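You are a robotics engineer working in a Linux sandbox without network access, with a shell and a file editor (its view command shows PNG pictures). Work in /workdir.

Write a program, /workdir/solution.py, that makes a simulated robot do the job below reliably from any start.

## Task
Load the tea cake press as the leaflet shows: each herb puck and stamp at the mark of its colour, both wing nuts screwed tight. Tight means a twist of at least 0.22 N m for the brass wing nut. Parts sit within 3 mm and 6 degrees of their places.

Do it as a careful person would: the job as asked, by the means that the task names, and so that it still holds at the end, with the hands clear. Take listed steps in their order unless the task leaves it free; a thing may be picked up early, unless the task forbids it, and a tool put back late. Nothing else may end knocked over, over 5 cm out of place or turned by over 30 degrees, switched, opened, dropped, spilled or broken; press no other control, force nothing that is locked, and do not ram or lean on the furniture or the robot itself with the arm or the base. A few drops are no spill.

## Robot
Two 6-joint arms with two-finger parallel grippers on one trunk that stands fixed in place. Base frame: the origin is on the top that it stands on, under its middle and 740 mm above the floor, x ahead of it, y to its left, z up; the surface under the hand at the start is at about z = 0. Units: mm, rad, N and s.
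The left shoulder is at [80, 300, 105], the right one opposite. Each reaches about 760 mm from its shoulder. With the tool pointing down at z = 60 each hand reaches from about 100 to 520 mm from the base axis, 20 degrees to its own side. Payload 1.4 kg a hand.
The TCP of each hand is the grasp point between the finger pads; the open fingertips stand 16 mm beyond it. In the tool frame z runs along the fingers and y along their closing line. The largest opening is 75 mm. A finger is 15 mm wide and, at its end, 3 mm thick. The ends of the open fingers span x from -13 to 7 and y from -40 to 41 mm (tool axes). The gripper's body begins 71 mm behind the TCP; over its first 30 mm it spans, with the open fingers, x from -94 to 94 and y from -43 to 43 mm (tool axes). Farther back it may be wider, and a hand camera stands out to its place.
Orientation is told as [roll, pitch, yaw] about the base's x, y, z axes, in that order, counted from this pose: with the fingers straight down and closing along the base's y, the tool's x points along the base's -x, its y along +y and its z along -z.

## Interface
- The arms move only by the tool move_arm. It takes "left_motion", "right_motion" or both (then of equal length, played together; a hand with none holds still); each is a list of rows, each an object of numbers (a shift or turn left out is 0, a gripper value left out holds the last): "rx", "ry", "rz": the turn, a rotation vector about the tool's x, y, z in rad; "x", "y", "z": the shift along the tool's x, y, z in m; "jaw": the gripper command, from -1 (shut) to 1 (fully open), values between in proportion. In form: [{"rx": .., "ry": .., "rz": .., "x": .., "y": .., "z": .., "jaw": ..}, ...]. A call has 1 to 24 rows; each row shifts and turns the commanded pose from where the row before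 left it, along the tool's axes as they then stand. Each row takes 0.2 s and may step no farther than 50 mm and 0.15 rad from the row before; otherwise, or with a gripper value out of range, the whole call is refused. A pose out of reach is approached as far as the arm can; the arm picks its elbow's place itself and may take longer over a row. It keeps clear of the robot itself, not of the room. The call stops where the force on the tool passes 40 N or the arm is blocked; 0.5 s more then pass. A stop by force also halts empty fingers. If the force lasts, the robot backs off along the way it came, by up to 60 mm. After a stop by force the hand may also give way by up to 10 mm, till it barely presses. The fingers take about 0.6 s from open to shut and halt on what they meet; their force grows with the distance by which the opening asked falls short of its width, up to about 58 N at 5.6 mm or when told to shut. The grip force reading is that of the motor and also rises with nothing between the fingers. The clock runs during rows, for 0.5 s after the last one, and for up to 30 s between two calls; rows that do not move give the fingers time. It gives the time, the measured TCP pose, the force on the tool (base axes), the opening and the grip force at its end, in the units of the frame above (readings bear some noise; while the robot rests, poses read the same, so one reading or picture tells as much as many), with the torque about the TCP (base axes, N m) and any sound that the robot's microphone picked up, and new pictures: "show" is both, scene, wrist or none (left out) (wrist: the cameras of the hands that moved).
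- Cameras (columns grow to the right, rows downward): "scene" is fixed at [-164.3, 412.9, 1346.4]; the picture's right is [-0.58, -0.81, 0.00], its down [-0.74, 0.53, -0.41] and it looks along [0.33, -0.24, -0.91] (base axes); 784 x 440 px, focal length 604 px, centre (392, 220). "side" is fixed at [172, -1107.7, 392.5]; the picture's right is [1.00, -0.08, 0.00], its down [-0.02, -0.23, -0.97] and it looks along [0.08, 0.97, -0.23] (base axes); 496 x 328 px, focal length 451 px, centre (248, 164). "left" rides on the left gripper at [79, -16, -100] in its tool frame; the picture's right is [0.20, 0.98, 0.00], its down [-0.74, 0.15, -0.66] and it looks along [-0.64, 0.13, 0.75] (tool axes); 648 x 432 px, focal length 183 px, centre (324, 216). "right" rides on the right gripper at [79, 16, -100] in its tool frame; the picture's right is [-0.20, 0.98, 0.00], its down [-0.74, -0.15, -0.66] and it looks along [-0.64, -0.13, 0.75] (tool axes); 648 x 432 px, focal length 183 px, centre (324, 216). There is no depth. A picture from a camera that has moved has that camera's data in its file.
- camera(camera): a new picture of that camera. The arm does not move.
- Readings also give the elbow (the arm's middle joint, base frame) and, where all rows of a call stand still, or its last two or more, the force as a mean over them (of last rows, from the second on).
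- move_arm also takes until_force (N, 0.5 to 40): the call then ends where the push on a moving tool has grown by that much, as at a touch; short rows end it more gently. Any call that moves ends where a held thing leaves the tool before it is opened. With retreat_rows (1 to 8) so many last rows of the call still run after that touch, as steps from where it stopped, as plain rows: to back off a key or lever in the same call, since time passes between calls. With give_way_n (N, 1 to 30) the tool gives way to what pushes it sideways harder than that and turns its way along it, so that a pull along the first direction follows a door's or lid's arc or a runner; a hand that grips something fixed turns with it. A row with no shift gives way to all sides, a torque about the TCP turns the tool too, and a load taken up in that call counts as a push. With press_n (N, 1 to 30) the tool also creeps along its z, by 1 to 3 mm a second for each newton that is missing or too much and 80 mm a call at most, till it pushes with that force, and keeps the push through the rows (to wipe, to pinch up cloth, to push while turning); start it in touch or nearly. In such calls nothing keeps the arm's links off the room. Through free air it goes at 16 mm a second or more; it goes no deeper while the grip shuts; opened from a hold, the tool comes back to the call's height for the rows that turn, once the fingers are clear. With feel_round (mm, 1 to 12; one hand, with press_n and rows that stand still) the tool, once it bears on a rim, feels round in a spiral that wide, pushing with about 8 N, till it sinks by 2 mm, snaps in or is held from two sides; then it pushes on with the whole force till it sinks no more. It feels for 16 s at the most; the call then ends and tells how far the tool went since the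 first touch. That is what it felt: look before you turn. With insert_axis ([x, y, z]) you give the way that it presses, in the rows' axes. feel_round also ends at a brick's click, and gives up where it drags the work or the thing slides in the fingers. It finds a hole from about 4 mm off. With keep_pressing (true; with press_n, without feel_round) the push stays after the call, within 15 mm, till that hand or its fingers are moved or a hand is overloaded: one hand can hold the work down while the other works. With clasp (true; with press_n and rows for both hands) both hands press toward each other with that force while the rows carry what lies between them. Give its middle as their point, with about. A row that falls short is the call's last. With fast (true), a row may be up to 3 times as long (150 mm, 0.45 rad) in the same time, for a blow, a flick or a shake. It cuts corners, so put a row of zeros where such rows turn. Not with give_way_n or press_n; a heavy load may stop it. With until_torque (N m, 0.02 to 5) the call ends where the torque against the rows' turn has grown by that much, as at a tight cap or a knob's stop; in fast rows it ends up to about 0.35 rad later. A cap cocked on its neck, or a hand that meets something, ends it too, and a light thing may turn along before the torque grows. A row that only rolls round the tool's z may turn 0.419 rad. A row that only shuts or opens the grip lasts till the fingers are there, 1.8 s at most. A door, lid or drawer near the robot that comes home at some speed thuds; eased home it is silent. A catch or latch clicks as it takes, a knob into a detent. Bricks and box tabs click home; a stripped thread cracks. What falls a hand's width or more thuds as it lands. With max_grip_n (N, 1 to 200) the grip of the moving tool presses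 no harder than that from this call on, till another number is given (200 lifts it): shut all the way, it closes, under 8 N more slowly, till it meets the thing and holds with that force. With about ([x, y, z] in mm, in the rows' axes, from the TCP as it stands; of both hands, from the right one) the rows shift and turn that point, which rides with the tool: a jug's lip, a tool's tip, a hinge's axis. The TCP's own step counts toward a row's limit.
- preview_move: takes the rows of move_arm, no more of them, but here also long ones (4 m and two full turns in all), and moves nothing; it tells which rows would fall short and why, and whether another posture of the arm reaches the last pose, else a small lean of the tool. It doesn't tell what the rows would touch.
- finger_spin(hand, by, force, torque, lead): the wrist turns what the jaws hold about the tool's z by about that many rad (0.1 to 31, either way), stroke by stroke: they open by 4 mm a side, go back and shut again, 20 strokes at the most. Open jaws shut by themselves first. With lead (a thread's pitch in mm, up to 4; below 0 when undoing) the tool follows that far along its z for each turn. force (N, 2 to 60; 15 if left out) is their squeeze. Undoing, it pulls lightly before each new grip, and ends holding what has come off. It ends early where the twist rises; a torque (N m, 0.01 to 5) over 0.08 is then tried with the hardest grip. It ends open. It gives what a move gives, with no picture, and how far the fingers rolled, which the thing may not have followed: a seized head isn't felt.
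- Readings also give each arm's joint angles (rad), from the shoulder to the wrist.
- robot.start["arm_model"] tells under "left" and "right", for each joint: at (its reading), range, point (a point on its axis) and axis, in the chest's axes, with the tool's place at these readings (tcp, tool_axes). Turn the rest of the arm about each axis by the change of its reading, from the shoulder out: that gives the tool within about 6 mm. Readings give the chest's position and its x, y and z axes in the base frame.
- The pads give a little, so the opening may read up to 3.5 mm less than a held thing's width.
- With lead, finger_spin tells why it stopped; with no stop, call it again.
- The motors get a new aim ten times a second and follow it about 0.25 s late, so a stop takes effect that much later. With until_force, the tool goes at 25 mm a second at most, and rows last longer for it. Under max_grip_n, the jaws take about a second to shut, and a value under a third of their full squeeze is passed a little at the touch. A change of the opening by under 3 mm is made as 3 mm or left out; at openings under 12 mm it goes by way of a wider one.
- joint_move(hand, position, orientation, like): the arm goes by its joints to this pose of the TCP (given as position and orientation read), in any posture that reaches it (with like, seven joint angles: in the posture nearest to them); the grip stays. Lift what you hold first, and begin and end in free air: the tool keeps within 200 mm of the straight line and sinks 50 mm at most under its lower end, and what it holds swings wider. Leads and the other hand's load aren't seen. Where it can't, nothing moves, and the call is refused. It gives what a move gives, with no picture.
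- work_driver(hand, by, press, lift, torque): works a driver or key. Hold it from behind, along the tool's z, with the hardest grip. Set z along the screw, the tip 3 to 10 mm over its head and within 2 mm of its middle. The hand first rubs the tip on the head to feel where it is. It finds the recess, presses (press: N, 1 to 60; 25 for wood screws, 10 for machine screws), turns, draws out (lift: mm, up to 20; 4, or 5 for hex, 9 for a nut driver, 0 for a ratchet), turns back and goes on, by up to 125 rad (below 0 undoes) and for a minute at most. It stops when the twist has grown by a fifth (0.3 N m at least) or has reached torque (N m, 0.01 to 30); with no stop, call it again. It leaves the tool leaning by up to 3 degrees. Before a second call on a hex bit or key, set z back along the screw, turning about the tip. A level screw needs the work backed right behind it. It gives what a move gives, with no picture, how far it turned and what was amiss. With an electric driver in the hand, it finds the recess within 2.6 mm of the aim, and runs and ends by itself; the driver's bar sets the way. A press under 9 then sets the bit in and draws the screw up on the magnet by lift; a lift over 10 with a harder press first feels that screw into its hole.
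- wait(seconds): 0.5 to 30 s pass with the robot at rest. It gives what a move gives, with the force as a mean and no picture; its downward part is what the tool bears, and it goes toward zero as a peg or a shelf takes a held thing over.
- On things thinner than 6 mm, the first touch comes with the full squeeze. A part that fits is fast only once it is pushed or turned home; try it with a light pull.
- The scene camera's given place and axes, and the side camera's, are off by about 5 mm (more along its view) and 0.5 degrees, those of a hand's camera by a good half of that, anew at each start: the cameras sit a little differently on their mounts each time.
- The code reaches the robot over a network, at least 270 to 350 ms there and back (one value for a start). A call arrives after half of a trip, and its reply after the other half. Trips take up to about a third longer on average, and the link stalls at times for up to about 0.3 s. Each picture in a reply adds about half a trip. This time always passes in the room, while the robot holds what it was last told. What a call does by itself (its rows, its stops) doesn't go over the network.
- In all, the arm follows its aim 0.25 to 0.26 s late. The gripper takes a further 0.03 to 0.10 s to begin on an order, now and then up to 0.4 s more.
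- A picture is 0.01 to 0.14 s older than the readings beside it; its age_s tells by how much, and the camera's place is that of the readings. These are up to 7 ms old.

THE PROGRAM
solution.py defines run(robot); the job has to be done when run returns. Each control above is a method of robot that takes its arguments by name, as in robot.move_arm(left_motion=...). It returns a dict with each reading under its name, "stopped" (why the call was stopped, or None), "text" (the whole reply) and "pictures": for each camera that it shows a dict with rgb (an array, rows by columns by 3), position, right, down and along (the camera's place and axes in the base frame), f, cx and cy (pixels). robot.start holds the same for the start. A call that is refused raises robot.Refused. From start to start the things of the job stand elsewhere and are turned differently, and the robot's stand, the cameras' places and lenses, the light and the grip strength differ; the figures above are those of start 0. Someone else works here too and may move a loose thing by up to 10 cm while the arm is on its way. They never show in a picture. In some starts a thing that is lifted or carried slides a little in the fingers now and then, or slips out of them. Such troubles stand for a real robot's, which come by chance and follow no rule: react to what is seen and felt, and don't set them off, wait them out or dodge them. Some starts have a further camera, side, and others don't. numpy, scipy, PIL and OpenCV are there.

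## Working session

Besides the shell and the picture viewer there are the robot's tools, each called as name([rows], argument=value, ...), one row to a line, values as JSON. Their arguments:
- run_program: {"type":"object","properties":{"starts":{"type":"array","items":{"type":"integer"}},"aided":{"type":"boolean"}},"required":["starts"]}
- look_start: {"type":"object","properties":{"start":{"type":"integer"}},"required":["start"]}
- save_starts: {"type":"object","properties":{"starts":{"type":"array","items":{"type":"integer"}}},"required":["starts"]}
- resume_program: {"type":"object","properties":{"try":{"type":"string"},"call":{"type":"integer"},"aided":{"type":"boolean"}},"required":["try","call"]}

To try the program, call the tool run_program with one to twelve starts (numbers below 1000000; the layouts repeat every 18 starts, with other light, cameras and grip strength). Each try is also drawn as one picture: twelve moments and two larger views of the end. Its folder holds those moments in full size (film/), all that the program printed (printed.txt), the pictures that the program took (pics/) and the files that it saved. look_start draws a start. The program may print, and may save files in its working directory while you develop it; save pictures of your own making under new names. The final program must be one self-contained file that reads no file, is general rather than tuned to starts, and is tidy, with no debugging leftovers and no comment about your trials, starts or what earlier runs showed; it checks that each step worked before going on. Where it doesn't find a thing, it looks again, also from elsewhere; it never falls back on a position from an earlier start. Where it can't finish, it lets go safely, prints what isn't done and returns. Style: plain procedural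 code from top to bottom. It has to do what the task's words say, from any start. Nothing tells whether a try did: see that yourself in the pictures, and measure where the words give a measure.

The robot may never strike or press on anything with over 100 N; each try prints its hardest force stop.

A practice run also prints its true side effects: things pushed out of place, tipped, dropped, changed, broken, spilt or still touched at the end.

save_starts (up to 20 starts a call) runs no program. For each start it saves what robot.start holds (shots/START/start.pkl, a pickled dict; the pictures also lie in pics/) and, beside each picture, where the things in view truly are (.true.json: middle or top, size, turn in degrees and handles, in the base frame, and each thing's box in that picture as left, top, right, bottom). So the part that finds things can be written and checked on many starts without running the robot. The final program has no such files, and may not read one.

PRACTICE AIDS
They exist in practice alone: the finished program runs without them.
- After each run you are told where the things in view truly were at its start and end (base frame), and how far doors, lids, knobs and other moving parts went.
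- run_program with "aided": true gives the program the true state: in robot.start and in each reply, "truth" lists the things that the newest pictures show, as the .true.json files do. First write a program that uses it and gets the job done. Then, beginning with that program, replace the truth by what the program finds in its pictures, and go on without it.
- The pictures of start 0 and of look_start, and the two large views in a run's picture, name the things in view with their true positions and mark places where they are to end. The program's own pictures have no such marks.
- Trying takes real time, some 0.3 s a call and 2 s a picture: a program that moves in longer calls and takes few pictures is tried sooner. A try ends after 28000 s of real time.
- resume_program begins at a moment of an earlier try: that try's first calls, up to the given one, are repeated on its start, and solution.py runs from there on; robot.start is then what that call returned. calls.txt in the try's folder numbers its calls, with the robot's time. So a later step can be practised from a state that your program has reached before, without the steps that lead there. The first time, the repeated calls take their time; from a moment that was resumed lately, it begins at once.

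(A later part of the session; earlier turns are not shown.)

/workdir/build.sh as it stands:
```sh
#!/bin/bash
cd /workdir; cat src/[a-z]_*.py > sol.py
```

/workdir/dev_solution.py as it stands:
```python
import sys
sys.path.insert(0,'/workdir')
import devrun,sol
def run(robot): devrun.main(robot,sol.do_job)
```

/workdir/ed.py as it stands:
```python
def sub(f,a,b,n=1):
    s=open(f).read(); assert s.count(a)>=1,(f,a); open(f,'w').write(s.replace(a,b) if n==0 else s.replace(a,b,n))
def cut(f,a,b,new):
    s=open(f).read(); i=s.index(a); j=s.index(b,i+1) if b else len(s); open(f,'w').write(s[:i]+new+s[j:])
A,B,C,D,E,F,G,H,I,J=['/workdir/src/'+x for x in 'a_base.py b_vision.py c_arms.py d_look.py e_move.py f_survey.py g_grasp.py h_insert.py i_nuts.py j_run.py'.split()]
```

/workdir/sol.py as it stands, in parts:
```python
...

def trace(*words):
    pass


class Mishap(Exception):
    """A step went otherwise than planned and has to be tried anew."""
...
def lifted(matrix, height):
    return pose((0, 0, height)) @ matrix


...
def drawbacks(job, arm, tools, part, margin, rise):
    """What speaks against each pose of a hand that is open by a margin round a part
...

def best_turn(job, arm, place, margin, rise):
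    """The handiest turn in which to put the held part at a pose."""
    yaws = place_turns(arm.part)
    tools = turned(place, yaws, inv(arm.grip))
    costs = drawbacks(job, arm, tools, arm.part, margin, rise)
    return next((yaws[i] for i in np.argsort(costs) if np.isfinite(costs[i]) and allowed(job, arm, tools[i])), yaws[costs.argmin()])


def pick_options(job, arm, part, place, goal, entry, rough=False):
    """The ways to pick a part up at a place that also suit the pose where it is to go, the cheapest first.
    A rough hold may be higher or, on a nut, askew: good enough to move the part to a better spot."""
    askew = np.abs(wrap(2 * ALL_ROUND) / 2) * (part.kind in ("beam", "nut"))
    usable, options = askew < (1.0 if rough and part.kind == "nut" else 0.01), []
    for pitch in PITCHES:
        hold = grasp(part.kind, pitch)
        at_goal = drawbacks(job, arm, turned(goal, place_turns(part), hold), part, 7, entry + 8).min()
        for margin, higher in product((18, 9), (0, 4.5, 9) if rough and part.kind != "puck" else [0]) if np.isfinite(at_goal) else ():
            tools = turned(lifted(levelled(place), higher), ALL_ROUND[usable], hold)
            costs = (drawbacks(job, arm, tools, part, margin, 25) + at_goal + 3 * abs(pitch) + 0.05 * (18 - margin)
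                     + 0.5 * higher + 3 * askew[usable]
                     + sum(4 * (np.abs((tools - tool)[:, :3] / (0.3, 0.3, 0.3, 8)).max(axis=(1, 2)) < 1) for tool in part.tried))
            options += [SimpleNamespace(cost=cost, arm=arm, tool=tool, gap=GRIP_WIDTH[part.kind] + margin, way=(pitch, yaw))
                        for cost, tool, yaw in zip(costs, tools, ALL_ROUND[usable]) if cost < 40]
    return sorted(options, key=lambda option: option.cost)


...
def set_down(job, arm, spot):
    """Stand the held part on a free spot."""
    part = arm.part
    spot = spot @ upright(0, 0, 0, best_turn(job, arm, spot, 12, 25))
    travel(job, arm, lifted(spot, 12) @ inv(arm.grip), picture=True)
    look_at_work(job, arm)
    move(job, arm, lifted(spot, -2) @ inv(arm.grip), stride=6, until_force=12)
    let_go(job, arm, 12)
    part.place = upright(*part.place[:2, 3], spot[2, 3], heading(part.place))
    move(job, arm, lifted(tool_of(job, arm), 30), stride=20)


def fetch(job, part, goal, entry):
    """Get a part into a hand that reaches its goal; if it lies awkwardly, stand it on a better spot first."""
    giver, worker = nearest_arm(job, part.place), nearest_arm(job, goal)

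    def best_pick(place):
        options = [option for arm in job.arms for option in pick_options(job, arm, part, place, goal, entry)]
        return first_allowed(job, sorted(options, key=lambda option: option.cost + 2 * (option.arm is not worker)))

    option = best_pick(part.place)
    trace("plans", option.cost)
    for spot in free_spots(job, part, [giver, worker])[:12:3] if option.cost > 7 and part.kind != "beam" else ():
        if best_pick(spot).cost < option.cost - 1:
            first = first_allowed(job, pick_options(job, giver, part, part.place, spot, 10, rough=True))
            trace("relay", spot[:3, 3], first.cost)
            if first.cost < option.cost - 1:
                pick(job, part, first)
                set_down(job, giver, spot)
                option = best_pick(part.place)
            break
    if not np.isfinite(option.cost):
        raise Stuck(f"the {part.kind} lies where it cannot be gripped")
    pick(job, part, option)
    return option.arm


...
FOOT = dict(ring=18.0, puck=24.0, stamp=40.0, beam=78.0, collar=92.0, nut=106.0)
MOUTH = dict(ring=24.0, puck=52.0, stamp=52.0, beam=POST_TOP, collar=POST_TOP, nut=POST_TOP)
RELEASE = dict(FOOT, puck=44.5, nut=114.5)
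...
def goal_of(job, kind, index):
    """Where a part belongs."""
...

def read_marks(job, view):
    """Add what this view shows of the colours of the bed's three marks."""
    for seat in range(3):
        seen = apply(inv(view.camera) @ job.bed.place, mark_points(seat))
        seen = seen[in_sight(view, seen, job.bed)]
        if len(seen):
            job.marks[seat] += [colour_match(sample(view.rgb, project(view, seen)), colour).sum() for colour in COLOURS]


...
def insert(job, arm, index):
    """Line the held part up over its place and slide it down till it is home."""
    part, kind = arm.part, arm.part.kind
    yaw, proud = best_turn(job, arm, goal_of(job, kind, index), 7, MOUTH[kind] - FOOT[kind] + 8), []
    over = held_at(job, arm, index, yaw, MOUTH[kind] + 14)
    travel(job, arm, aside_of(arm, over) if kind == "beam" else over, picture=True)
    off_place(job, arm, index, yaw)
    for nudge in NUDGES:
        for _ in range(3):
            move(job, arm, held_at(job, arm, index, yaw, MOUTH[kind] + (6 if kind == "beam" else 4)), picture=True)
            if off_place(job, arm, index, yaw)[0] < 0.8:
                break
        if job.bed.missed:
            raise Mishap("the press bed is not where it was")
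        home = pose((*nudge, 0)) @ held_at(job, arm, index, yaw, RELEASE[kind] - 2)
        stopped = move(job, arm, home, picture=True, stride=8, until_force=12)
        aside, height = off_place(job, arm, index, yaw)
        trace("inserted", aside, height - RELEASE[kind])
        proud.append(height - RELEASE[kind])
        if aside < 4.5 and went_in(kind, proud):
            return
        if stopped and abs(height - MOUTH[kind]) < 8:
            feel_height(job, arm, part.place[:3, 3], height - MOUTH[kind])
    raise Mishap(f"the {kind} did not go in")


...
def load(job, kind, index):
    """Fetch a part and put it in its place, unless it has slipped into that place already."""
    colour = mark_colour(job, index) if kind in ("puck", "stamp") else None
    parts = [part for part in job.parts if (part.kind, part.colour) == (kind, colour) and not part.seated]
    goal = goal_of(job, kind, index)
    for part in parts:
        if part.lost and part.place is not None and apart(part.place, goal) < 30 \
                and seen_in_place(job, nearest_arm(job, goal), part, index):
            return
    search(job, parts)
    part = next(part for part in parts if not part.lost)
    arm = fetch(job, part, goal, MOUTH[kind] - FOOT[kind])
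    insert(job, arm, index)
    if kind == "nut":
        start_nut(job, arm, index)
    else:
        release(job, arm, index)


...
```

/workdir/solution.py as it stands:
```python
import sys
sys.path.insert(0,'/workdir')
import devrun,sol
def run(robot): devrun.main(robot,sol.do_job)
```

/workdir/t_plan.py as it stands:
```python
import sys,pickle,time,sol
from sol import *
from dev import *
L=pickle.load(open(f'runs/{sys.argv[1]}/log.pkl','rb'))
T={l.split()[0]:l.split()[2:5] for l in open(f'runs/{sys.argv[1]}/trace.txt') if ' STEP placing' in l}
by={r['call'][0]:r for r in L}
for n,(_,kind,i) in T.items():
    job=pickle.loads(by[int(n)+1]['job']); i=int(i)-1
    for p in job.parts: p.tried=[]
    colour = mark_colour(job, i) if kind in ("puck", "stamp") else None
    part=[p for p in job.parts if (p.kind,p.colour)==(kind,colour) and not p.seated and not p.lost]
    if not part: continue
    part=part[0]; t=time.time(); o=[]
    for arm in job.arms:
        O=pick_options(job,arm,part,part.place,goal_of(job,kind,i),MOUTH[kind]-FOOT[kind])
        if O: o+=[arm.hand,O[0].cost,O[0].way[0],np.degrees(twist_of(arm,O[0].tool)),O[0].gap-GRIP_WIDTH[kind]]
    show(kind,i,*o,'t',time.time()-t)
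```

```bash
cd /workdir; python - <<'E'
from ed import *
sub(H,"best_turn(job, arm, goal_of(job, kind, index), 7, MOUTH[kind] - FOOT[kind] + 8), []","best_turn(job, arm, *drop_off(job, kind, index)), []")
sub(H,"fetch(job, part, goal, MOUTH[kind] - FOOT[kind])","fetch(job, part, *drop_off(job, kind, index))")
sub(H,'''def read_marks''','''def drop_off(job, kind, index):
    """Where a part is let go, and how far above that its way in begins."""
    return lifted(goal_of(job, kind, index), RELEASE[kind] - FOOT[kind] + 6 * (kind == "puck")), MOUTH[kind] - RELEASE[kind] + 8


def read_marks''')
sub(G,"def best_turn(job, arm, place, margin, rise):","def best_turn(job, arm, place, rise):")
sub(G,"drawbacks(job, arm, tools, arm.part, margin, rise)","drawbacks(job, arm, tools, arm.part, 7, rise)")
sub(G,"best_turn(job, arm, spot, 12, 25)","best_turn(job, arm, spot, 25)")
sub(G,"part, 7, entry + 8).min()","part, 7, rise).min()")
sub(G,"place, goal, entry, rough","place, goal, rise, rough")
sub(G,"def fetch(job, part, goal, entry)","def fetch(job, part, goal, rise)")
sub(G,"place, goal, entry)]","place, goal, rise)]")
sub(G,"spot, 10, rough=True","spot, 25, rough=True")
sub('/workdir/t_plan.py',"goal_of(job,kind,i),MOUTH[kind]-FOOT[kind]","*drop_off(job,kind,i)")
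E
./build.sh; python t_plan.py 022_start37
cat > final.sh <<'E'
#!/bin/bash
cd /workdir; ./build.sh
python - <<'P'
import re
s=open('sol.py').read()
s=s.replace('def trace(*words):\n    pass\n\n\n','')
s=re.sub(r'\n *if fit\.quality > 0\.2:\n *trace\(.*','',s)
s=re.sub(r'\n *trace\(.*','',s)
assert 'trace' not in s
compile(s,'s','exec'); open('solution.py','w').write(s)
P
E
chmod +x final.sh
```

```text
ring 0 left 0.47 0.00 2.95 18.00 t 0.38
ring 1 left 0.72 0.00 3.35 18.00 t 0.45
ring 2 left 0.27 0.00 0.93 18.00 t 0.48
puck 0 left 0.78 0.00 1.18 18.00 t 0.37
puck 1 left 0.68 0.00 -0.64 18.00 t 0.41
puck 2 left 1.32 0.00 45.11 18.00 t 0.41
stamp 0 left 1.84 -0.36 3.82 18.00 right 4.57 0.36 -78.10 18.00 t 0.26
stamp 1 right 1.90 -0.36 -1.23 18.00 t 0.31
beam 0 left 4.97 -0.12 53.24 9.00 t 0.07
collar 0 left 4.60 -0.24 -60.96 9.00 t 0.26
collar 1 left 3.29 -0.36 -18.59 18.00 right 3.98 -0.36 71.76 18.00 t 0.40
```

```bash
cd /workdir; df -h . | tail -1; du -sh runs; cp dev_solution.py solution.py
```

```text
/dev/vda        252G  4.3G   77G   6% /
1.7G	runs
```

run_program(starts=[44,46,48,49,50,51,52,53,54,57,59,65], aided=true)

```text
start 44: the program ran to its end; ended at 500 s after 210 calls; force stops 0; side effects: none; picture: runs/025_start44/film.png
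truly, at the start (base frame, mm): press bed middle [218.0, 80.0, 59.0], turned -25.0 degrees; mould ring middle [181.0, 445.0, 25.0], turned -90.0 degrees; hawthorn puck middle [246.0, 297.0, 16.0], turned 17.0 degrees; red stamp middle [271.0, -236.0, 27.0], turned -73.0 degrees; mould ring middle [179.0, 340.0, 25.0], turned -1.0 degrees; chrysanthemum puck middle [259.0, 429.0, 16.0], turned -37.0 degrees; yellow stamp middle [299.0, -317.0, 27.0], turned -86.0 degrees; mould ring middle [172.0, 255.0, 25.0], turned -56.0 degrees; mint puck middle [252.0, 362.0, 16.0], turned -90.0 degrees; green stamp middle [265.0, -142.0, 27.0], turned 82.0 degrees; press beam middle [314.0, 362.0, 15.0], turned -90.0 degrees; black collar middle [169.0, -218.0, 15.0], turned -9.0 degrees; black collar middle [278.0, -356.0, 15.0], turned 4.0 degrees; brass wing nut middle [176.0, -133.0, 20.0], turned 167.0 degrees; brass wing nut middle [207.0, -307.0, 20.0], turned -130.0 degrees; stamp board middle [243.0, -240.0, 6.0], turned -86.0 degrees
truly, at the end (base frame, mm): press bed middle [218.0, 80.0, 59.0], turned -25.0 degrees; mould ring middle [217.0, 80.0, 35.0], turned 134.0 degrees; hawthorn puck middle [168.0, 103.0, 32.0], turned -48.0 degrees; red stamp middle [169.0, 102.0, 59.0], turned -127.0 degrees; mould ring middle [267.0, 57.0, 35.0], turned -19.0 degrees; chrysanthemum puck middle [218.0, 81.0, 32.0], turned -73.0 degrees; yellow stamp middle [217.0, 80.0, 59.0], turned -32.0 degrees; mould ring middle [169.0, 103.0, 35.0], turned -121.0 degrees; mint puck middle [267.0, 56.0, 32.0], turned 153.0 degrees; green stamp middle [268.0, 57.0, 59.0], turned 129.0 degrees; press beam middle [217.0, 80.0, 85.0], turned 155.0 degrees; black collar middle [137.0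, -229.0, 15.0], turned -10.0 degrees; black collar middle [125.0, 123.0, 99.0], turned 49.0 degrees; brass wing nut middle [145.0, -143.0, 20.0], turned 166.0 degrees; brass wing nut middle [173.0, -318.0, 20.0], turned -130.0 degrees; mould board middle [241.0, 362.0, 6.0], turned -90.0 degrees
Mishap at 26 s: the ring is not where it was.
Mishap at 262 s: the stamp is not where it was.
Mishap at 333 s: the collar is not where it was.
Mishap at 343 s: the hand did not get down round the collar.
Stopped: the collar was not found. Not done: placing collar 2 and the 6 steps after it.
calls 210 pics 123 real 573 s cpu 52 clock 500.1

start 46: the program ran to its end; ended at 884 s after 386 calls; force stops 0; side effects: none; picture: runs/025_start46/film.png
truly, at the start (base frame, mm): press bed middle [280.0, 177.0, 59.0], turned -7.0 degrees; mould ring middle [224.0, 559.0, 25.0], turned 43.0 degrees; hawthorn puck middle [310.0, 426.0, 16.0], turned -7.0 degrees; red stamp middle [373.0, -119.0, 27.0], turned 10.0 degrees; mould ring middle [231.0, 466.0, 25.0], turned -86.0 degrees; chrysanthemum puck middle [297.0, 553.0, 16.0], turned -86.0 degrees; yellow stamp middle [304.0, -217.0, 27.0], turned -84.0 degrees; mould ring middle [237.0, 383.0, 25.0], turned -86.0 degrees; mint puck middle [306.0, 501.0, 16.0], turned -67.0 degrees; green stamp middle [364.0, -43.0, 27.0], turned -104.0 degrees; press beam middle [364.0, 474.0, 15.0], turned -86.0 degrees; black collar middle [295.0, -57.0, 15.0], turned 85.0 degrees; black collar middle [275.0, -147.0, 15.0], turned 91.0 degrees; brass wing nut middle [305.0, -14.0, 20.0], turned 148.0 degrees; brass wing nut middle [236.0, -187.0, 20.0], turned 166.0 degrees; mould board middle [291.0, 470.0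, 6.0], turned -86.0 degrees
truly, at the end (base frame, mm): press bed middle [280.0, 177.0, 59.0], turned -7.0 degrees; mould ring middle [334.0, 171.0, 35.0], turned -33.0 degrees; hawthorn puck middle [229.0, 184.0, 32.0], turned -4.0 degrees; red stamp middle [228.0, 183.0, 59.0], turned 47.0 degrees; mould ring middle [280.0, 177.0, 35.0], turned 175.0 degrees; chrysanthemum puck middle [280.0, 176.0, 32.0], turned -170.0 degrees; yellow stamp middle [279.0, 177.0, 59.0], turned -38.0 degrees; mould ring middle [228.0, 183.0, 35.0], turned -153.0 degrees; mint puck middle [334.0, 170.0, 32.0], turned -119.0 degrees; green stamp middle [334.0, 171.0, 59.0], turned -170.0 degrees; press beam middle [281.0, 177.0, 85.0], turned 173.0 degrees; black collar middle [382.0, 165.0, 98.0], turned 139.0 degrees; black collar middle [180.0, 190.0, 99.0], turned 46.0 degrees; brass wing nut middle [179.0, 189.0, 118.0], turned -155.0 degrees; brass wing nut middle [382.0, 165.0, 117.0], turned 89.0 degrees; mould board middle [291.0, 470.0, 6.0], turned -86.0 degrees
The press is loaded and both wing nuts are tight.
calls 386 pics 144 real 1197 s cpu 47 clock 883.6

start 48: the program ran to its end; ended at 895 s after 388 calls; force stops 0; side effects: none; picture: runs/025_start48/film.png
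truly, at the start (base frame, mm): press bed middle [336.0, 160.0, 59.0], turned -129.0 degrees; mould ring middle [249.0, 529.0, 25.0], turned 44.0 degrees; hawthorn puck middle [314.0, 372.0, 16.0], turned -90.0 degrees; red stamp middle [322.0, -120.0, 27.0], turned 16.0 degrees; mould ring middle [243.0, 455.0, 25.0], turned -90.0 degrees; chrysanthemum puck middle [310.0, 528.0, 16.0], turned -2.0 degrees; yellow stamp middle [347.0, -178.0, 27.0], turned -124.0 degrees; mould ring middle [243.0, 372.0, 25.0], turned -90.0 degrees; mint puck middle [318.0, 427.0, 16.0], turned -105.0 degrees; green stamp middle [331.0, -41.0, 27.0], turned -84.0 degrees; press beam middle [376.0, 455.0, 15.0], turned -90.0 degrees; black collar middle [254.0, -138.0, 15.0], turned 102.0 degrees; black collar middle [213.0, -139.0, 15.0], turned 116.0 degrees; brass wing nut middle [244.0, -25.0, 20.0], turned -77.0 degrees; brass wing nut middle [256.0, -190.0, 20.0], turned 65.0 degrees; mould board middle [303.0, 455.0, 6.0], turned -90.0 degrees
truly, at the end (base frame, mm): press bed middle [336.0, 160.0, 59.0], turned -129.0 degrees; mould ring middle [337.0, 160.0, 35.0], turned -97.0 degrees; hawthorn puck middle [371.0, 203.0, 32.0], turned -100.0 degrees; red stamp middle [370.0, 203.0, 59.0], turned -21.0 degrees; mould ring middle [370.0, 203.0, 35.0], turned 154.0 degrees; yellow stamp middle [337.0, 161.0, 59.0], turned -35.0 degrees; mould ring middle [303.0, 118.0, 35.0], turned -68.0 degrees; green stamp middle [303.0, 119.0, 58.0], turned -51.0 degrees; press beam middle [337.0, 160.0, 85.0], turned 51.0 degrees; black collar middle [272.0, 81.0, 98.0], turned 104.0 degrees; black collar middle [401.0, 240.0, 99.0], turned 94.0 degrees; brass wing nut middle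 [272.0, 81.0, 117.0], turned 108.0 degrees; brass wing nut middle [401.0, 239.0, 118.0], turned 110.0 degrees; mould board middle [303.0, 455.0, 6.0], turned -90.0 degrees; stamp board middle [290.0, -126.0, 6.0], turned -84.0 degrees
The press is loaded and both wing nuts are tight.
calls 388 pics 152 real 1149 s cpu 48 clock 895.1

start 49: the program ran to its end; ended at 908 s after 399 calls; force stops 0; side effects: none; picture: runs/025_start49/film.png
truly, at the start (base frame, mm): press bed middle [224.0, 89.0, 59.0], turned 144.0 degrees; mould ring middle [252.0, 449.0, 25.0], turned -158.0 degrees; hawthorn puck middle [332.0, 319.0, 16.0], turned -78.0 degrees; red stamp middle [270.0, -210.0, 27.0], turned -33.0 degrees; mould ring middle [246.0, 386.0, 25.0], turned -78.0 degrees; chrysanthemum puck middle [307.0, 506.0, 16.0], turned 90.0 degrees; yellow stamp middle [369.0, -246.0, 27.0], turned 134.0 degrees; mould ring middle [263.0, 304.0, 25.0], turned -78.0 degrees; mint puck middle [315.0, 400.0, 16.0], turned -78.0 degrees; green stamp middle [282.0, -136.0, 27.0], turned 26.0 degrees; press beam middle [376.0, 413.0, 15.0], turned -78.0 degrees; black collar middle [221.0, -142.0, 15.0], turned -76.0 degrees; black collar middle [215.0, -231.0, 15.0], turned 34.0 degrees; brass wing nut middle [222.0, -82.0, 20.0], turned 1.0 degrees; brass wing nut middle [228.0, -279.0, 20.0], turned -165.0 degrees; mould board middle [305.0, 398.0, 6.0], turned -78.0 degrees
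truly, at the end (base frame, mm): press bed middle [223.0, 89.0, 59.0], turned 145.0 degrees; mould ring middle [180.0, 120.0, 35.0], turned 115.0 degrees; hawthorn puck middle [267.0, 58.0, 32.0], turned -134.0 degrees; red stamp middle [267.0, 58.0, 59.0], turned 115.0 degrees; mould ring middle [267.0, 58.0, 35.0], turned 66.0 degrees; chrysanthemum puck middle [223.0, 88.0, 32.0], turned 16.0 degrees; yellow stamp middle [224.0, 88.0, 59.0], turned 110.0 degrees; mould ring middle [224.0, 88.0, 35.0], turned 107.0 degrees; mint puck middle [180.0, 120.0, 32.0], turned -61.0 degrees; green stamp middle [181.0, 120.0, 58.0], turned -77.0 degrees; press beam middle [223.0, 88.0, 85.0], turned 144.0 degrees; black collar middle [141.0, 148.0, 98.0], turned -169.0 degrees; black collar middle [306.0, 29.0, 99.0], turned 76.0 degrees; brass wing nut middle [307.0, 30.0, 118.0], turned -1.0 degrees; brass wing nut middle [140.0, 148.0, 117.0], turned 4.0 degrees; mould board middle [305.0, 398.0, 6.0], turned -78.0 degrees
Mishap at 614 s: the right arm cannot reach there.
The press is loaded and both wing nuts are tight.
calls 399 pics 159 real 1184 s cpu 50 clock 908.2

start 50: the program ran to its end; ended at 938 s after 416 calls; force stops 0; side effects: none; picture: runs/025_start50/film.png
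truly, at the start (base frame, mm): press bed middle [235.0, 133.0, 59.0], turned 95.0 degrees; mould ring middle [189.0, 543.0, 25.0], turned 19.0 degrees; hawthorn puck middle [300.0, 374.0, 16.0], turned -76.0 degrees; red stamp middle [279.0, -196.0, 27.0], turned -140.0 degrees; mould ring middle [212.0, 438.0, 25.0], turned -76.0 degrees; chrysanthemum puck middle [261.0, 536.0, 16.0], turned -76.0 degrees; yellow stamp middle [295.0, -261.0, 27.0], turned 155.0 degrees; mould ring middle [231.0, 358.0, 25.0], turned -76.0 degrees; mint puck middle [265.0, 475.0, 16.0], turned -6.0 degrees; green stamp middle [305.0, -56.0, 27.0], turned -45.0 degrees; press beam middle [341.0, 470.0, 15.0], turned -76.0 degrees; black collar middle [172.0, -159.0, 15.0], turned 149.0 degrees; black collar middle [173.0, -203.0, 15.0], turned 120.0 degrees; brass wing nut middle [231.0, -34.0, 20.0], turned -56.0 degrees; brass wing nut middle [228.0, -225.0, 20.0], turned 95.0 degrees; mould board middle [270.0, 452.0, 6.0], turned -76.0 degrees
truly, at the end (base frame, mm): press bed middle [235.0, 133.0, 59.0], turned 95.0 degrees; mould ring middle [231.0, 187.0, 35.0], turned -120.0 degrees; hawthorn puck middle [239.0, 79.0, 32.0], turned -165.0 degrees; red stamp middle [239.0, 79.0, 59.0], turned -10.0 degrees; mould ring middle [235.0, 133.0, 35.0], turned -58.0 degrees; chrysanthemum puck middle [234.0, 133.0, 32.0], turned -169.0 degrees; yellow stamp middle [235.0, 133.0, 59.0], turned -145.0 degrees; mould ring middle [239.0, 79.0, 35.0], turned -59.0 degrees; mint puck middle [231.0, 186.0, 32.0], turned -91.0 degrees; green stamp middle [231.0, 187.0, 59.0], turned -112.0 degrees; press beam middle [235.0, 132.0, 85.0], turned 95.0 degrees; black collar middle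 [242.0, 31.0, 99.0], turned 163.0 degrees; brass wing nut middle [226.0, 235.0, 117.0], turned 57.0 degrees; brass wing nut middle [243.0, 31.0, 118.0], turned 141.0 degrees; mould board middle [270.0, 452.0, 6.0], turned -76.0 degrees; stamp board middle [248.0, -153.0, 6.0], turned -88.0 degrees
Mishap at 261 s: the stamp is not where it was.
The press is loaded and both wing nuts are tight.
calls 416 pics 145 real 1342 s cpu 52 clock 938.1

start 51: the program ran to its end; ended at 928 s after 379 calls; force stops 0; side effects: none; picture: runs/025_start51/film.png
truly, at the start (base frame, mm): press bed middle [279.0, 154.0, 59.0], turned 26.0 degrees; mould ring middle [234.0, 530.0, 25.0], turned -59.0 degrees; hawthorn puck middle [296.0, 335.0, 16.0], turned -85.0 degrees; red stamp middle [315.0, -167.0, 27.0], turned -153.0 degrees; mould ring middle [234.0, 422.0, 25.0], turned -89.0 degrees; chrysanthemum puck middle [302.0, 491.0, 16.0], turned -176.0 degrees; yellow stamp middle [362.0, -216.0, 27.0], turned -79.0 degrees; mould ring middle [233.0, 364.0, 25.0], turned 3.0 degrees; mint puck middle [305.0, 424.0, 16.0], turned -89.0 degrees; green stamp middle [295.0, -108.0, 27.0], turned -36.0 degrees; press beam middle [367.0, 425.0, 15.0], turned -89.0 degrees; black collar middle [298.0, -217.0, 15.0], turned 99.0 degrees; black collar middle [213.0, -149.0, 15.0], turned -23.0 degrees; brass wing nut middle [241.0, -66.0, 20.0], turned -169.0 degrees; brass wing nut middle [254.0, -238.0, 20.0], turned 127.0 degrees; mould board middle [294.0, 424.0, 6.0], turned -89.0 degrees
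truly, at the end (base frame, mm): press bed middle [279.0, 154.0, 59.0], turned 26.0 degrees; mould ring middle [328.0, 177.0, 35.0], turned 104.0 degrees; hawthorn puck middle [231.0, 130.0, 32.0], turned -126.0 degrees; red stamp middle [231.0, 129.0, 59.0], turned -151.0 degrees; mould ring middle [278.0, 154.0, 35.0], turned -142.0 degrees; chrysanthemum puck middle [279.0, 153.0, 32.0], turned 151.0 degrees; yellow stamp middle [278.0, 154.0, 59.0], turned -33.0 degrees; mould ring middle [231.0, 130.0, 35.0], turned -104.0 degrees; mint puck middle [328.0, 178.0, 32.0], turned -157.0 degrees; green stamp middle [327.0, 177.0, 58.0], turned 163.0 degrees; press beam middle [278.0, 154.0, 85.0], turned -154.0 degrees; black collar middle [187.0, 109.0, 100.0], turned 65.0 degrees; black collar middle [370.0, 199.0, 98.0], turned -94.0 degrees; brass wing nut middle [188.0, 109.0, 118.0], turned -122.0 degrees; brass wing nut middle [371.0, 199.0, 117.0], turned -1.0 degrees; mould board middle [294.0, 424.0, 6.0], turned -89.0 degrees
The press is loaded and both wing nuts are tight.
calls 379 pics 151 real 1220 s cpu 49 clock 927.7

start 52: the program ran to its end; ended at 913 s after 415 calls; force stops 0; side effects: none; picture: runs/025_start52/film.png
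truly, at the start (base frame, mm): press bed middle [215.0, 135.0, 59.0], turned 142.0 degrees; mould ring middle [178.0, 521.0, 25.0], turned -24.0 degrees; hawthorn puck middle [262.0, 337.0, 16.0], turned -86.0 degrees; red stamp middle [246.0, -219.0, 27.0], turned 93.0 degrees; mould ring middle [186.0, 415.0, 25.0], turned -86.0 degrees; chrysanthemum puck middle [251.0, 503.0, 16.0], turned -86.0 degrees; yellow stamp middle [315.0, -271.0, 27.0], turned -179.0 degrees; mould ring middle [192.0, 332.0, 25.0], turned -86.0 degrees; mint puck middle [263.0, 447.0, 16.0], turned -28.0 degrees; green stamp middle [291.0, -88.0, 27.0], turned -90.0 degrees; press beam middle [319.0, 424.0, 15.0], turned -86.0 degrees; black collar middle [214.0, -129.0, 15.0], turned 171.0 degrees; black collar middle [160.0, -224.0, 15.0], turned -33.0 degrees; brass wing nut middle [174.0, -74.0, 20.0], turned 55.0 degrees; brass wing nut middle [207.0, -287.0, 20.0], turned -20.0 degrees; press leaflet middle [525.0, -104.0, 133.0], turned -76.0 degrees
truly, at the end (base frame, mm): press bed middle [215.0, 135.0, 59.0], turned 142.0 degrees; mould ring middle [215.0, 136.0, 35.0], turned 108.0 degrees; hawthorn puck middle [257.0, 102.0, 32.0], turned -146.0 degrees; red stamp middle [257.0, 102.0, 59.0], turned 158.0 degrees; mould ring middle [257.0, 102.0, 35.0], turned 76.0 degrees; chrysanthemum puck middle [216.0, 135.0, 32.0], turned 163.0 degrees; yellow stamp middle [214.0, 136.0, 59.0], turned -118.0 degrees; mould ring middle [172.0, 168.0, 35.0], turned -152.0 degrees; mint puck middle [172.0, 168.0, 32.0], turned -108.0 degrees; green stamp middle [173.0, 167.0, 59.0], turned 34.0 degrees; press beam middle [214.0, 135.0, 85.0], turned 142.0 degrees; black collar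 middle [134.0, 197.0, 98.0], turned -176.0 degrees; black collar middle [294.0, 71.0, 99.0], turned 22.0 degrees; brass wing nut middle [295.0, 72.0, 118.0], turned -146.0 degrees; brass wing nut middle [134.0, 198.0, 117.0], turned 125.0 degrees; mould board middle [246.0, 419.0, 6.0], turned -86.0 degrees
Mishap at 418 s: the fingers missed the nut.
The press is loaded and both wing nuts are tight.
calls 415 pics 145 real 1233 s cpu 47 clock 912.5

start 53: the program ran to its end; ended at 942 s after 415 calls; force stops 0; side effects: none; picture: runs/025_start53/film.png
truly, at the start (base frame, mm): press bed middle [228.0, 106.0, 59.0], turned -32.0 degrees; mould ring middle [279.0, 479.0, 25.0], turned -101.0 degrees; hawthorn puck middle [333.0, 327.0, 16.0], turned 177.0 degrees; red stamp middle [344.0, -265.0, 27.0], turned -107.0 degrees; mould ring middle [263.0, 398.0, 25.0], turned -101.0 degrees; chrysanthemum puck middle [339.0, 480.0, 16.0], turned -77.0 degrees; yellow stamp middle [291.0, -342.0, 27.0], turned 142.0 degrees; mould ring middle [259.0, 327.0, 25.0], turned -66.0 degrees; mint puck middle [333.0, 384.0, 16.0], turned -101.0 degrees; green stamp middle [358.0, -212.0, 27.0], turned -35.0 degrees; press beam middle [394.0, 372.0, 15.0], turned -101.0 degrees; black collar middle [281.0, -201.0, 15.0], turned 28.0 degrees; black collar middle [408.0, -308.0, 7.0], turned -31.0 degrees; brass wing nut middle [265.0, -142.0, 20.0], turned 159.0 degrees; brass wing nut middle [192.0, -333.0, 20.0], turned 46.0 degrees; stamp board middle [296.0, -250.0, 6.0], turned -107.0 degrees
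truly, at the end (base frame, mm): press bed middle [228.0, 106.0, 59.0], turned -32.0 degrees; mould ring middle [274.0, 78.0, 35.0], turned -166.0 degrees; hawthorn puck middle [182.0, 135.0, 32.0], turned 102.0 degrees; red stamp middle [182.0, 134.0, 59.0], turned -173.0 degrees; mould ring middle [182.0, 134.0, 35.0], turned -178.0 degrees; chrysanthemum puck middle [227.0, 106.0, 32.0], turned -156.0 degrees; yellow stamp middle [227.0, 107.0, 59.0], turned -33.0 degrees; mould ring middle [228.0, 106.0, 35.0], turned -151.0 degrees; mint puck middle [274.0, 77.0, 32.0], turned 146.0 degrees; green stamp middle [273.0, 79.0, 59.0], turned 113.0 degrees; press beam middle [230.0, 107.0, 85.0], turned 148.0 degrees; black collar middle [142.0, 160.0, 99.0], turned -3.0 degrees; black collar middle [316.0, 53.0, 98.0], turned 19.0 degrees; brass wing nut middle [142.0, 160.0, 118.0], turned -128.0 degrees; brass wing nut middle [315.0, 53.0, 117.0], turned -23.0 degrees; mould board middle [322.0, 386.0, 6.0], turned -101.0 degrees
Mishap at 103 s: the puck is not where it was.
Mishap at 110 s: the puck is not where it was.
Mishap at 231 s: the stamp did not go in.
The press is loaded and both wing nuts are tight.
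calls 415 pics 161 real 1325 s cpu 53 clock 942.0

start 54: the program ran to its end; ended at 878 s after 391 calls; force stops 0; side effects: none; picture: runs/025_start54/film.png
truly, at the start (base frame, mm): press bed middle [353.0, 119.0, 59.0], turned -90.0 degrees; mould ring middle [229.0, 506.0, 25.0], turned -81.0 degrees; hawthorn puck middle [342.0, 371.0, 16.0], turned -169.0 degrees; red stamp middle [293.0, -208.0, 27.0], turned -10.0 degrees; mould ring middle [243.0, 424.0, 25.0], turned -81.0 degrees; chrysanthemum puck middle [308.0, 547.0, 16.0], turned 18.0 degrees; yellow stamp middle [378.0, -227.0, 27.0], turned 128.0 degrees; mould ring middle [256.0, 342.0, 25.0], turned -81.0 degrees; mint puck middle [299.0, 442.0, 16.0], turned 111.0 degrees; green stamp middle [361.0, -90.0, 27.0], turned -62.0 degrees; press beam middle [374.0, 446.0, 15.0], turned -81.0 degrees; black collar middle [381.0, -161.0, 15.0], turned 104.0 degrees; black collar middle [278.0, -69.0, 15.0], turned -57.0 degrees; brass wing nut middle [219.0, -58.0, 20.0], turned -159.0 degrees; brass wing nut middle [243.0, -262.0, 20.0], turned 103.0 degrees; stamp board middle [300.0, -171.0, 6.0], turned -86.0 degrees
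truly, at the end (base frame, mm): press bed middle [353.0, 119.0, 59.0], turned -90.0 degrees; mould ring middle [353.0, 119.0, 35.0], turned 175.0 degrees; hawthorn puck middle [354.0, 173.0, 32.0], turned 123.0 degrees; red stamp middle [353.0, 174.0, 59.0], turned 35.0 degrees; mould ring middle [352.0, 174.0, 35.0], turned -158.0 degrees; chrysanthemum puck middle [353.0, 120.0, 32.0], turned -38.0 degrees; yellow stamp middle [353.0, 119.0, 59.0], turned 167.0 degrees; mould ring middle [353.0, 66.0, 35.0], turned -20.0 degrees; green stamp middle [354.0, 66.0, 59.0], turned -30.0 degrees; press beam middle [353.0, 119.0, 85.0], turned -91.0 degrees; black collar middle [351.0, 18.0, 98.0], turned 100.0 degrees; black collar middle [354.0, 221.0, 100.0], turned 3.0 degrees; brass wing nut middle [352.0, 17.0, 117.0], turned -123.0 degrees; brass wing nut middle [353.0, 221.0, 118.0], turned -78.0 degrees; mould board middle [302.0, 434.0, 6.0], turned -81.0 degrees; stamp board middle [299.0, -169.0, 6.0], turned -87.0 degrees
The press is loaded and both wing nuts are tight.
calls 391 pics 148 real 1161 s cpu 47 clock 877.5

start 57: the program ran to its end; ended at 869 s after 407 calls; force stops 0; side effects: none; picture: runs/025_start57/film.png
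truly, at the start (base frame, mm): press bed middle [279.0, 140.0, 59.0], turned -3.0 degrees; mould ring middle [234.0, 441.0, 25.0], turned -90.0 degrees; hawthorn puck middle [305.0, 275.0, 16.0], turned -90.0 degrees; red stamp middle [367.0, -192.0, 27.0], turned -95.0 degrees; mould ring middle [234.0, 358.0, 25.0], turned -90.0 degrees; chrysanthemum puck middle [307.0, 460.0, 16.0], turned 160.0 degrees; yellow stamp middle [311.0, -324.0, 27.0], turned 49.0 degrees; mould ring middle [234.0, 275.0, 25.0], turned -90.0 degrees; mint puck middle [307.0, 367.0, 16.0], turned 77.0 degrees; green stamp middle [341.0, -138.0, 27.0], turned -90.0 degrees; press beam middle [367.0, 358.0, 15.0], turned -90.0 degrees; black collar middle [277.0, -213.0, 15.0], turned -128.0 degrees; black collar middle [404.0, -239.0, 7.0], turned 180.0 degrees; brass wing nut middle [283.0, -105.0, 20.0], turned 150.0 degrees; brass wing nut middle [236.0, -307.0, 20.0], turned 102.0 degrees; mould board middle [294.0, 358.0, 6.0], turned -90.0 degrees
truly, at the end (base frame, mm): press bed middle [279.0, 140.0, 59.0], turned -3.0 degrees; mould ring middle [333.0, 137.0, 35.0], turned -143.0 degrees; red stamp middle [225.0, 144.0, 59.0], turned -63.0 degrees; mould ring middle [279.0, 140.0, 35.0], turned -150.0 degrees; yellow stamp middle [279.0, 141.0, 59.0], turned 109.0 degrees; mould ring middle [226.0, 144.0, 35.0], turned -125.0 degrees; green stamp middle [333.0, 137.0, 59.0], turned -70.0 degrees; press beam middle [279.0, 140.0, 85.0], turned 176.0 degrees; black collar middle [177.0, 146.0, 98.0], turned -10.0 degrees; black collar middle [381.0, 134.0, 100.0], turned -101.0 degrees; brass wing nut middle [381.0, 134.0, 119.0], turned 89.0 degrees; brass wing nut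 middle [177.0, 146.0, 117.0], turned 58.0 degrees; mould board middle [294.0, 358.0, 6.0], turned -90.0 degrees; stamp board middle [291.0, -218.0, 6.0], turned -90.0 degrees
The press is loaded and both wing nuts are tight.
calls 407 pics 145 real 1314 s cpu 47 clock 868.9

start 59: the program ran to its end; ended at 908 s after 400 calls; force stops 0; side effects: none; picture: runs/025_start59/film.png
truly, at the start (base frame, mm): press bed middle [234.0, 87.0, 59.0], turned 159.0 degrees; mould ring middle [281.0, 481.0, 25.0], turned -105.0 degrees; hawthorn puck middle [324.0, 324.0, 16.0], turned 78.0 degrees; red stamp middle [309.0, -235.0, 27.0], turned 26.0 degrees; mould ring middle [259.0, 401.0, 25.0], turned -105.0 degrees; chrysanthemum puck middle [342.0, 469.0, 16.0], turned 85.0 degrees; yellow stamp middle [346.0, -286.0, 27.0], turned -83.0 degrees; mould ring middle [237.0, 321.0, 25.0], turned -105.0 degrees; mint puck middle [327.0, 382.0, 16.0], turned -105.0 degrees; green stamp middle [303.0, -134.0, 27.0], turned -57.0 degrees; press beam middle [387.0, 366.0, 15.0], turned -105.0 degrees; black collar middle [215.0, -196.0, 15.0], turned 96.0 degrees; black collar middle [362.0, -232.0, 15.0], turned -86.0 degrees; brass wing nut middle [236.0, -106.0, 20.0], turned -5.0 degrees; brass wing nut middle [284.0, -292.0, 20.0], turned 15.0 degrees; mould board middle [317.0, 385.0, 6.0], turned -105.0 degrees
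truly, at the end (base frame, mm): press bed middle [234.0, 87.0, 59.0], turned 159.0 degrees; mould ring middle [184.0, 106.0, 35.0], turned -170.0 degrees; hawthorn puck middle [285.0, 69.0, 32.0], turned 26.0 degrees; red stamp middle [285.0, 68.0, 59.0], turned 176.0 degrees; mould ring middle [234.0, 87.0, 35.0], turned 63.0 degrees; chrysanthemum puck middle [235.0, 87.0, 32.0], turned 4.0 degrees; yellow stamp middle [233.0, 88.0, 59.0], turned -123.0 degrees; mould ring middle [284.0, 68.0, 35.0], turned 96.0 degrees; mint puck middle [184.0, 107.0, 32.0], turned 125.0 degrees; green stamp middle [183.0, 106.0, 58.0], turned -62.0 degrees; press beam middle [235.0, 88.0, 85.0], turned 159.0 degrees; black collar middle [329.0, 50.0, 99.0], turned 129.0 degrees; black collar middle [139.0, 123.0, 98.0], turned -21.0 degrees; brass wing nut middle [139.0, 124.0, 117.0], turned 172.0 degrees; brass wing nut middle [329.0, 50.0, 118.0], turned 6.0 degrees; mould board middle [317.0, 385.0, 6.0], turned -105.0 degrees
Mishap at 419 s: the nut did not go in.
The press is loaded and both wing nuts are tight.
calls 400 pics 172 real 1310 s cpu 51 clock 907.4

start 65: the program ran to its end; ended at 713 s after 319 calls; force stops 0; side effects: none; picture: runs/025_start65/film.png
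truly, at the start (base frame, mm): press bed middle [171.0, 103.0, 59.0], turned 179.0 degrees; mould ring middle [208.0, 464.0, 25.0], turned -101.0 degrees; hawthorn puck middle [247.0, 287.0, 16.0], turned -101.0 degrees; red stamp middle [286.0, -140.0, 27.0], turned -98.0 degrees; mould ring middle [202.0, 400.0, 25.0], turned 154.0 degrees; chrysanthemum puck middle [278.0, 450.0, 16.0], turned -101.0 degrees; yellow stamp middle [304.0, -202.0, 27.0], turned 108.0 degrees; mould ring middle [177.0, 300.0, 25.0], turned -101.0 degrees; mint puck middle [262.0, 369.0, 16.0], turned -101.0 degrees; green stamp middle [306.0, -44.0, 27.0], turned -18.0 degrees; press beam middle [323.0, 357.0, 15.0], turned -101.0 degrees; black collar middle [156.0, -145.0, 15.0], turned -50.0 degrees; black collar middle [245.0, -234.0, 15.0], turned -67.0 degrees; brass wing nut middle [202.0, -83.0, 20.0], turned -139.0 degrees; brass wing nut middle [144.0, -269.0, 14.0], turned 36.0 degrees; press leaflet middle [503.0, -133.0, 133.0], turned -91.0 degrees
truly, at the end (base frame, mm): press bed middle [171.0, 103.0, 59.0], turned 179.0 degrees; mould ring middle [117.0, 104.0, 35.0], turned -164.0 degrees; hawthorn puck middle [226.0, 103.0, 32.0], turned -112.0 degrees; red stamp middle [225.0, 102.0, 59.0], turned -41.0 degrees; mould ring middle [171.0, 103.0, 35.0], turned -49.0 degrees; chrysanthemum puck middle [171.0, 103.0, 32.0], turned 159.0 degrees; yellow stamp middle [172.0, 103.0, 59.0], turned -94.0 degrees; mould ring middle [225.0, 102.0, 35.0], turned 118.0 degrees; mint puck middle [117.0, 104.0, 32.0], turned 113.0 degrees; green stamp middle [116.0, 104.0, 59.0], turned 58.0 degrees; press beam middle [171.0, 104.0, 85.0], turned 179.0 degrees; black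 collar middle [274.0, 101.0, 99.0], turned -132.0 degrees; black collar middle [69.0, 106.0, 99.0], turned 2.0 degrees; brass wing nut middle [273.0, 101.0, 118.0], turned 48.0 degrees; brass wing nut middle [144.0, -269.0, 14.0], turned 36.0 degrees; mould board middle [251.0, 371.0, 6.0], turned -101.0 degrees
Mishap at 215 s: the stamp is not where it was.
Mishap at 312 s: the stamp slipped out of the fingers.
Mishap at 382 s: the beam slipped out of the fingers.
Mishap at 682 s: the right arm cannot reach there.
Mishap at 682 s: the right arm cannot reach there.
Mishap at 682 s: the right arm cannot reach there.
Mishap at 682 s: the right arm cannot reach there.
Mishap at 682 s: the right arm cannot reach there.
Mishap at 682 s: the right arm cannot reach there.
Mishap at 682 s: the right arm cannot reach there.
Stopped: the same step went wrong seven times. Not done: screwing on nut 2 and the 4 steps after it.
calls 319 pics 123 real 838 s cpu 58 clock 712.4
```

```bash
cd /workdir; cat > t_moved.py <<'E'
"""which things moved without being held: t_moved.py run [word]"""
import sys,pickle,numpy as np
L=pickle.load(open(f'runs/{sys.argv[1]}/log.pkl','rb')); prev=None
for r in L:
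    T=r.get('truth')
    if not T: continue
    cur=[(t['name'],np.array(t['centre']),t['tilt'],t['yaw']) for t in T if len(sys.argv)<3 or any(w in t['name'] for w in sys.argv[2:])]
    if prev is None: prev=[]
    for n,c,tl,yw in cur:
        d=[np.linalg.norm(c-p[1]) for p in prev if p[0]==n]
        if not d or min(d)>1.8:
            hand=min(np.linalg.norm(c[:2]-np.array(r[h+'_position'][:2])) for h in('left','right'))
            if d and (hand>25 or 'board' in n): print(r['call'][:2],n,c,'tilt',tl,'yaw',yw,'d %.0f'%min(d),'hand %.0f'%hand)
            prev.append((n,c))
E
python t_moved.py 025_start44 | head -30; grep -n "MISHAP" runs/025_start44/trace.txt
```

```text
(0, 'start') mould ring [179. 340.  25.] tilt 0 yaw -1.0 d 105 hand 224
(0, 'start') mould ring [172. 255.  25.] tilt 0 yaw -56.0 d 85 hand 231
(0, 'start') black collar [ 278. -356.   15.] tilt 0 yaw 4.0 d 176 hand 134
(0, 'start') brass wing nut [ 207. -307.   20.] tilt 0 yaw -130.0 d 177 hand 192
(9, 'move_arm') mould ring [201. 375.  25.] tilt 0 yaw -2.0 d 41 hand 40
(10, 'move_arm') mould ring [210. 389.  25.] tilt 0 yaw -2.0 d 17 hand 58
(117, 'move_arm') black collar [ 154. -226.   15.] tilt 0 yaw -10.0 d 17 hand 144
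(117, 'move_arm') black collar [ 261. -365.   15.] tilt 0 yaw 4.0 d 19 hand 116
(117, 'move_arm') brass wing nut [ 162. -140.   20.] tilt 0 yaw 166.0 d 16 hand 112
(117, 'move_arm') brass wing nut [ 190. -315.   20.] tilt 0 yaw -131.0 d 19 hand 145
(117, 'move_arm') stamp board [ 227. -249.    6.] tilt 0 yaw -87.0 d 18 hand 113
(119, 'move_arm') black collar [ 140. -230.   15.] tilt 0 yaw -11.0 d 15 hand 136
(119, 'move_arm') black collar [ 246. -370.   15.] tilt 0 yaw 3.0 d 16 hand 104
(119, 'move_arm') brass wing nut [ 149. -145.   20.] tilt 0 yaw 165.0 d 14 hand 108
(119, 'move_arm') brass wing nut [ 175. -320.   20.] tilt 0 yaw -131.0 d 16 hand 142
(119, 'move_arm') stamp board [ 213. -254.    6.] tilt 0 yaw -87.0 d 15 hand 103
(121, 'move_arm') black collar [ 137. -231.   15.] tilt 0 yaw -10.0 d 3 hand 128
(121, 'move_arm') black collar [ 244. -370.   15.] tilt 0 yaw 4.0 d 2 hand 103
(121, 'move_arm') brass wing nut [ 145. -145.   20.] tilt 0 yaw 166.0 d 4 hand 94
(121, 'move_arm') brass wing nut [ 173. -320.   20.] tilt 0 yaw -131.0 d 2 hand 142
(121, 'move_arm') stamp board [ 209. -254.    6.] tilt 0 yaw -87.0 d 4 hand 105
(165, 'move_arm') black collar [ 137. -229.   15.] tilt 0 yaw -10.0 d 2 hand 177
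(165, 'move_arm') brass wing nut [ 145. -143.   20.] tilt 0 yaw 166.0 d 2 hand 231
(165, 'move_arm') brass wing nut [ 173. -318.   20.] tilt 0 yaw -130.0 d 2 hand 87
(165, 'move_arm') stamp board [ 209. -252.    6.] tilt 0 yaw -87.0 d 2 hand 123
57:9 MISHAP the ring is not where it was
461:119 MISHAP the stamp is not where it was
577:152 MISHAP the collar is not where it was
590:156 MISHAP the hand did not get down round the collar
```

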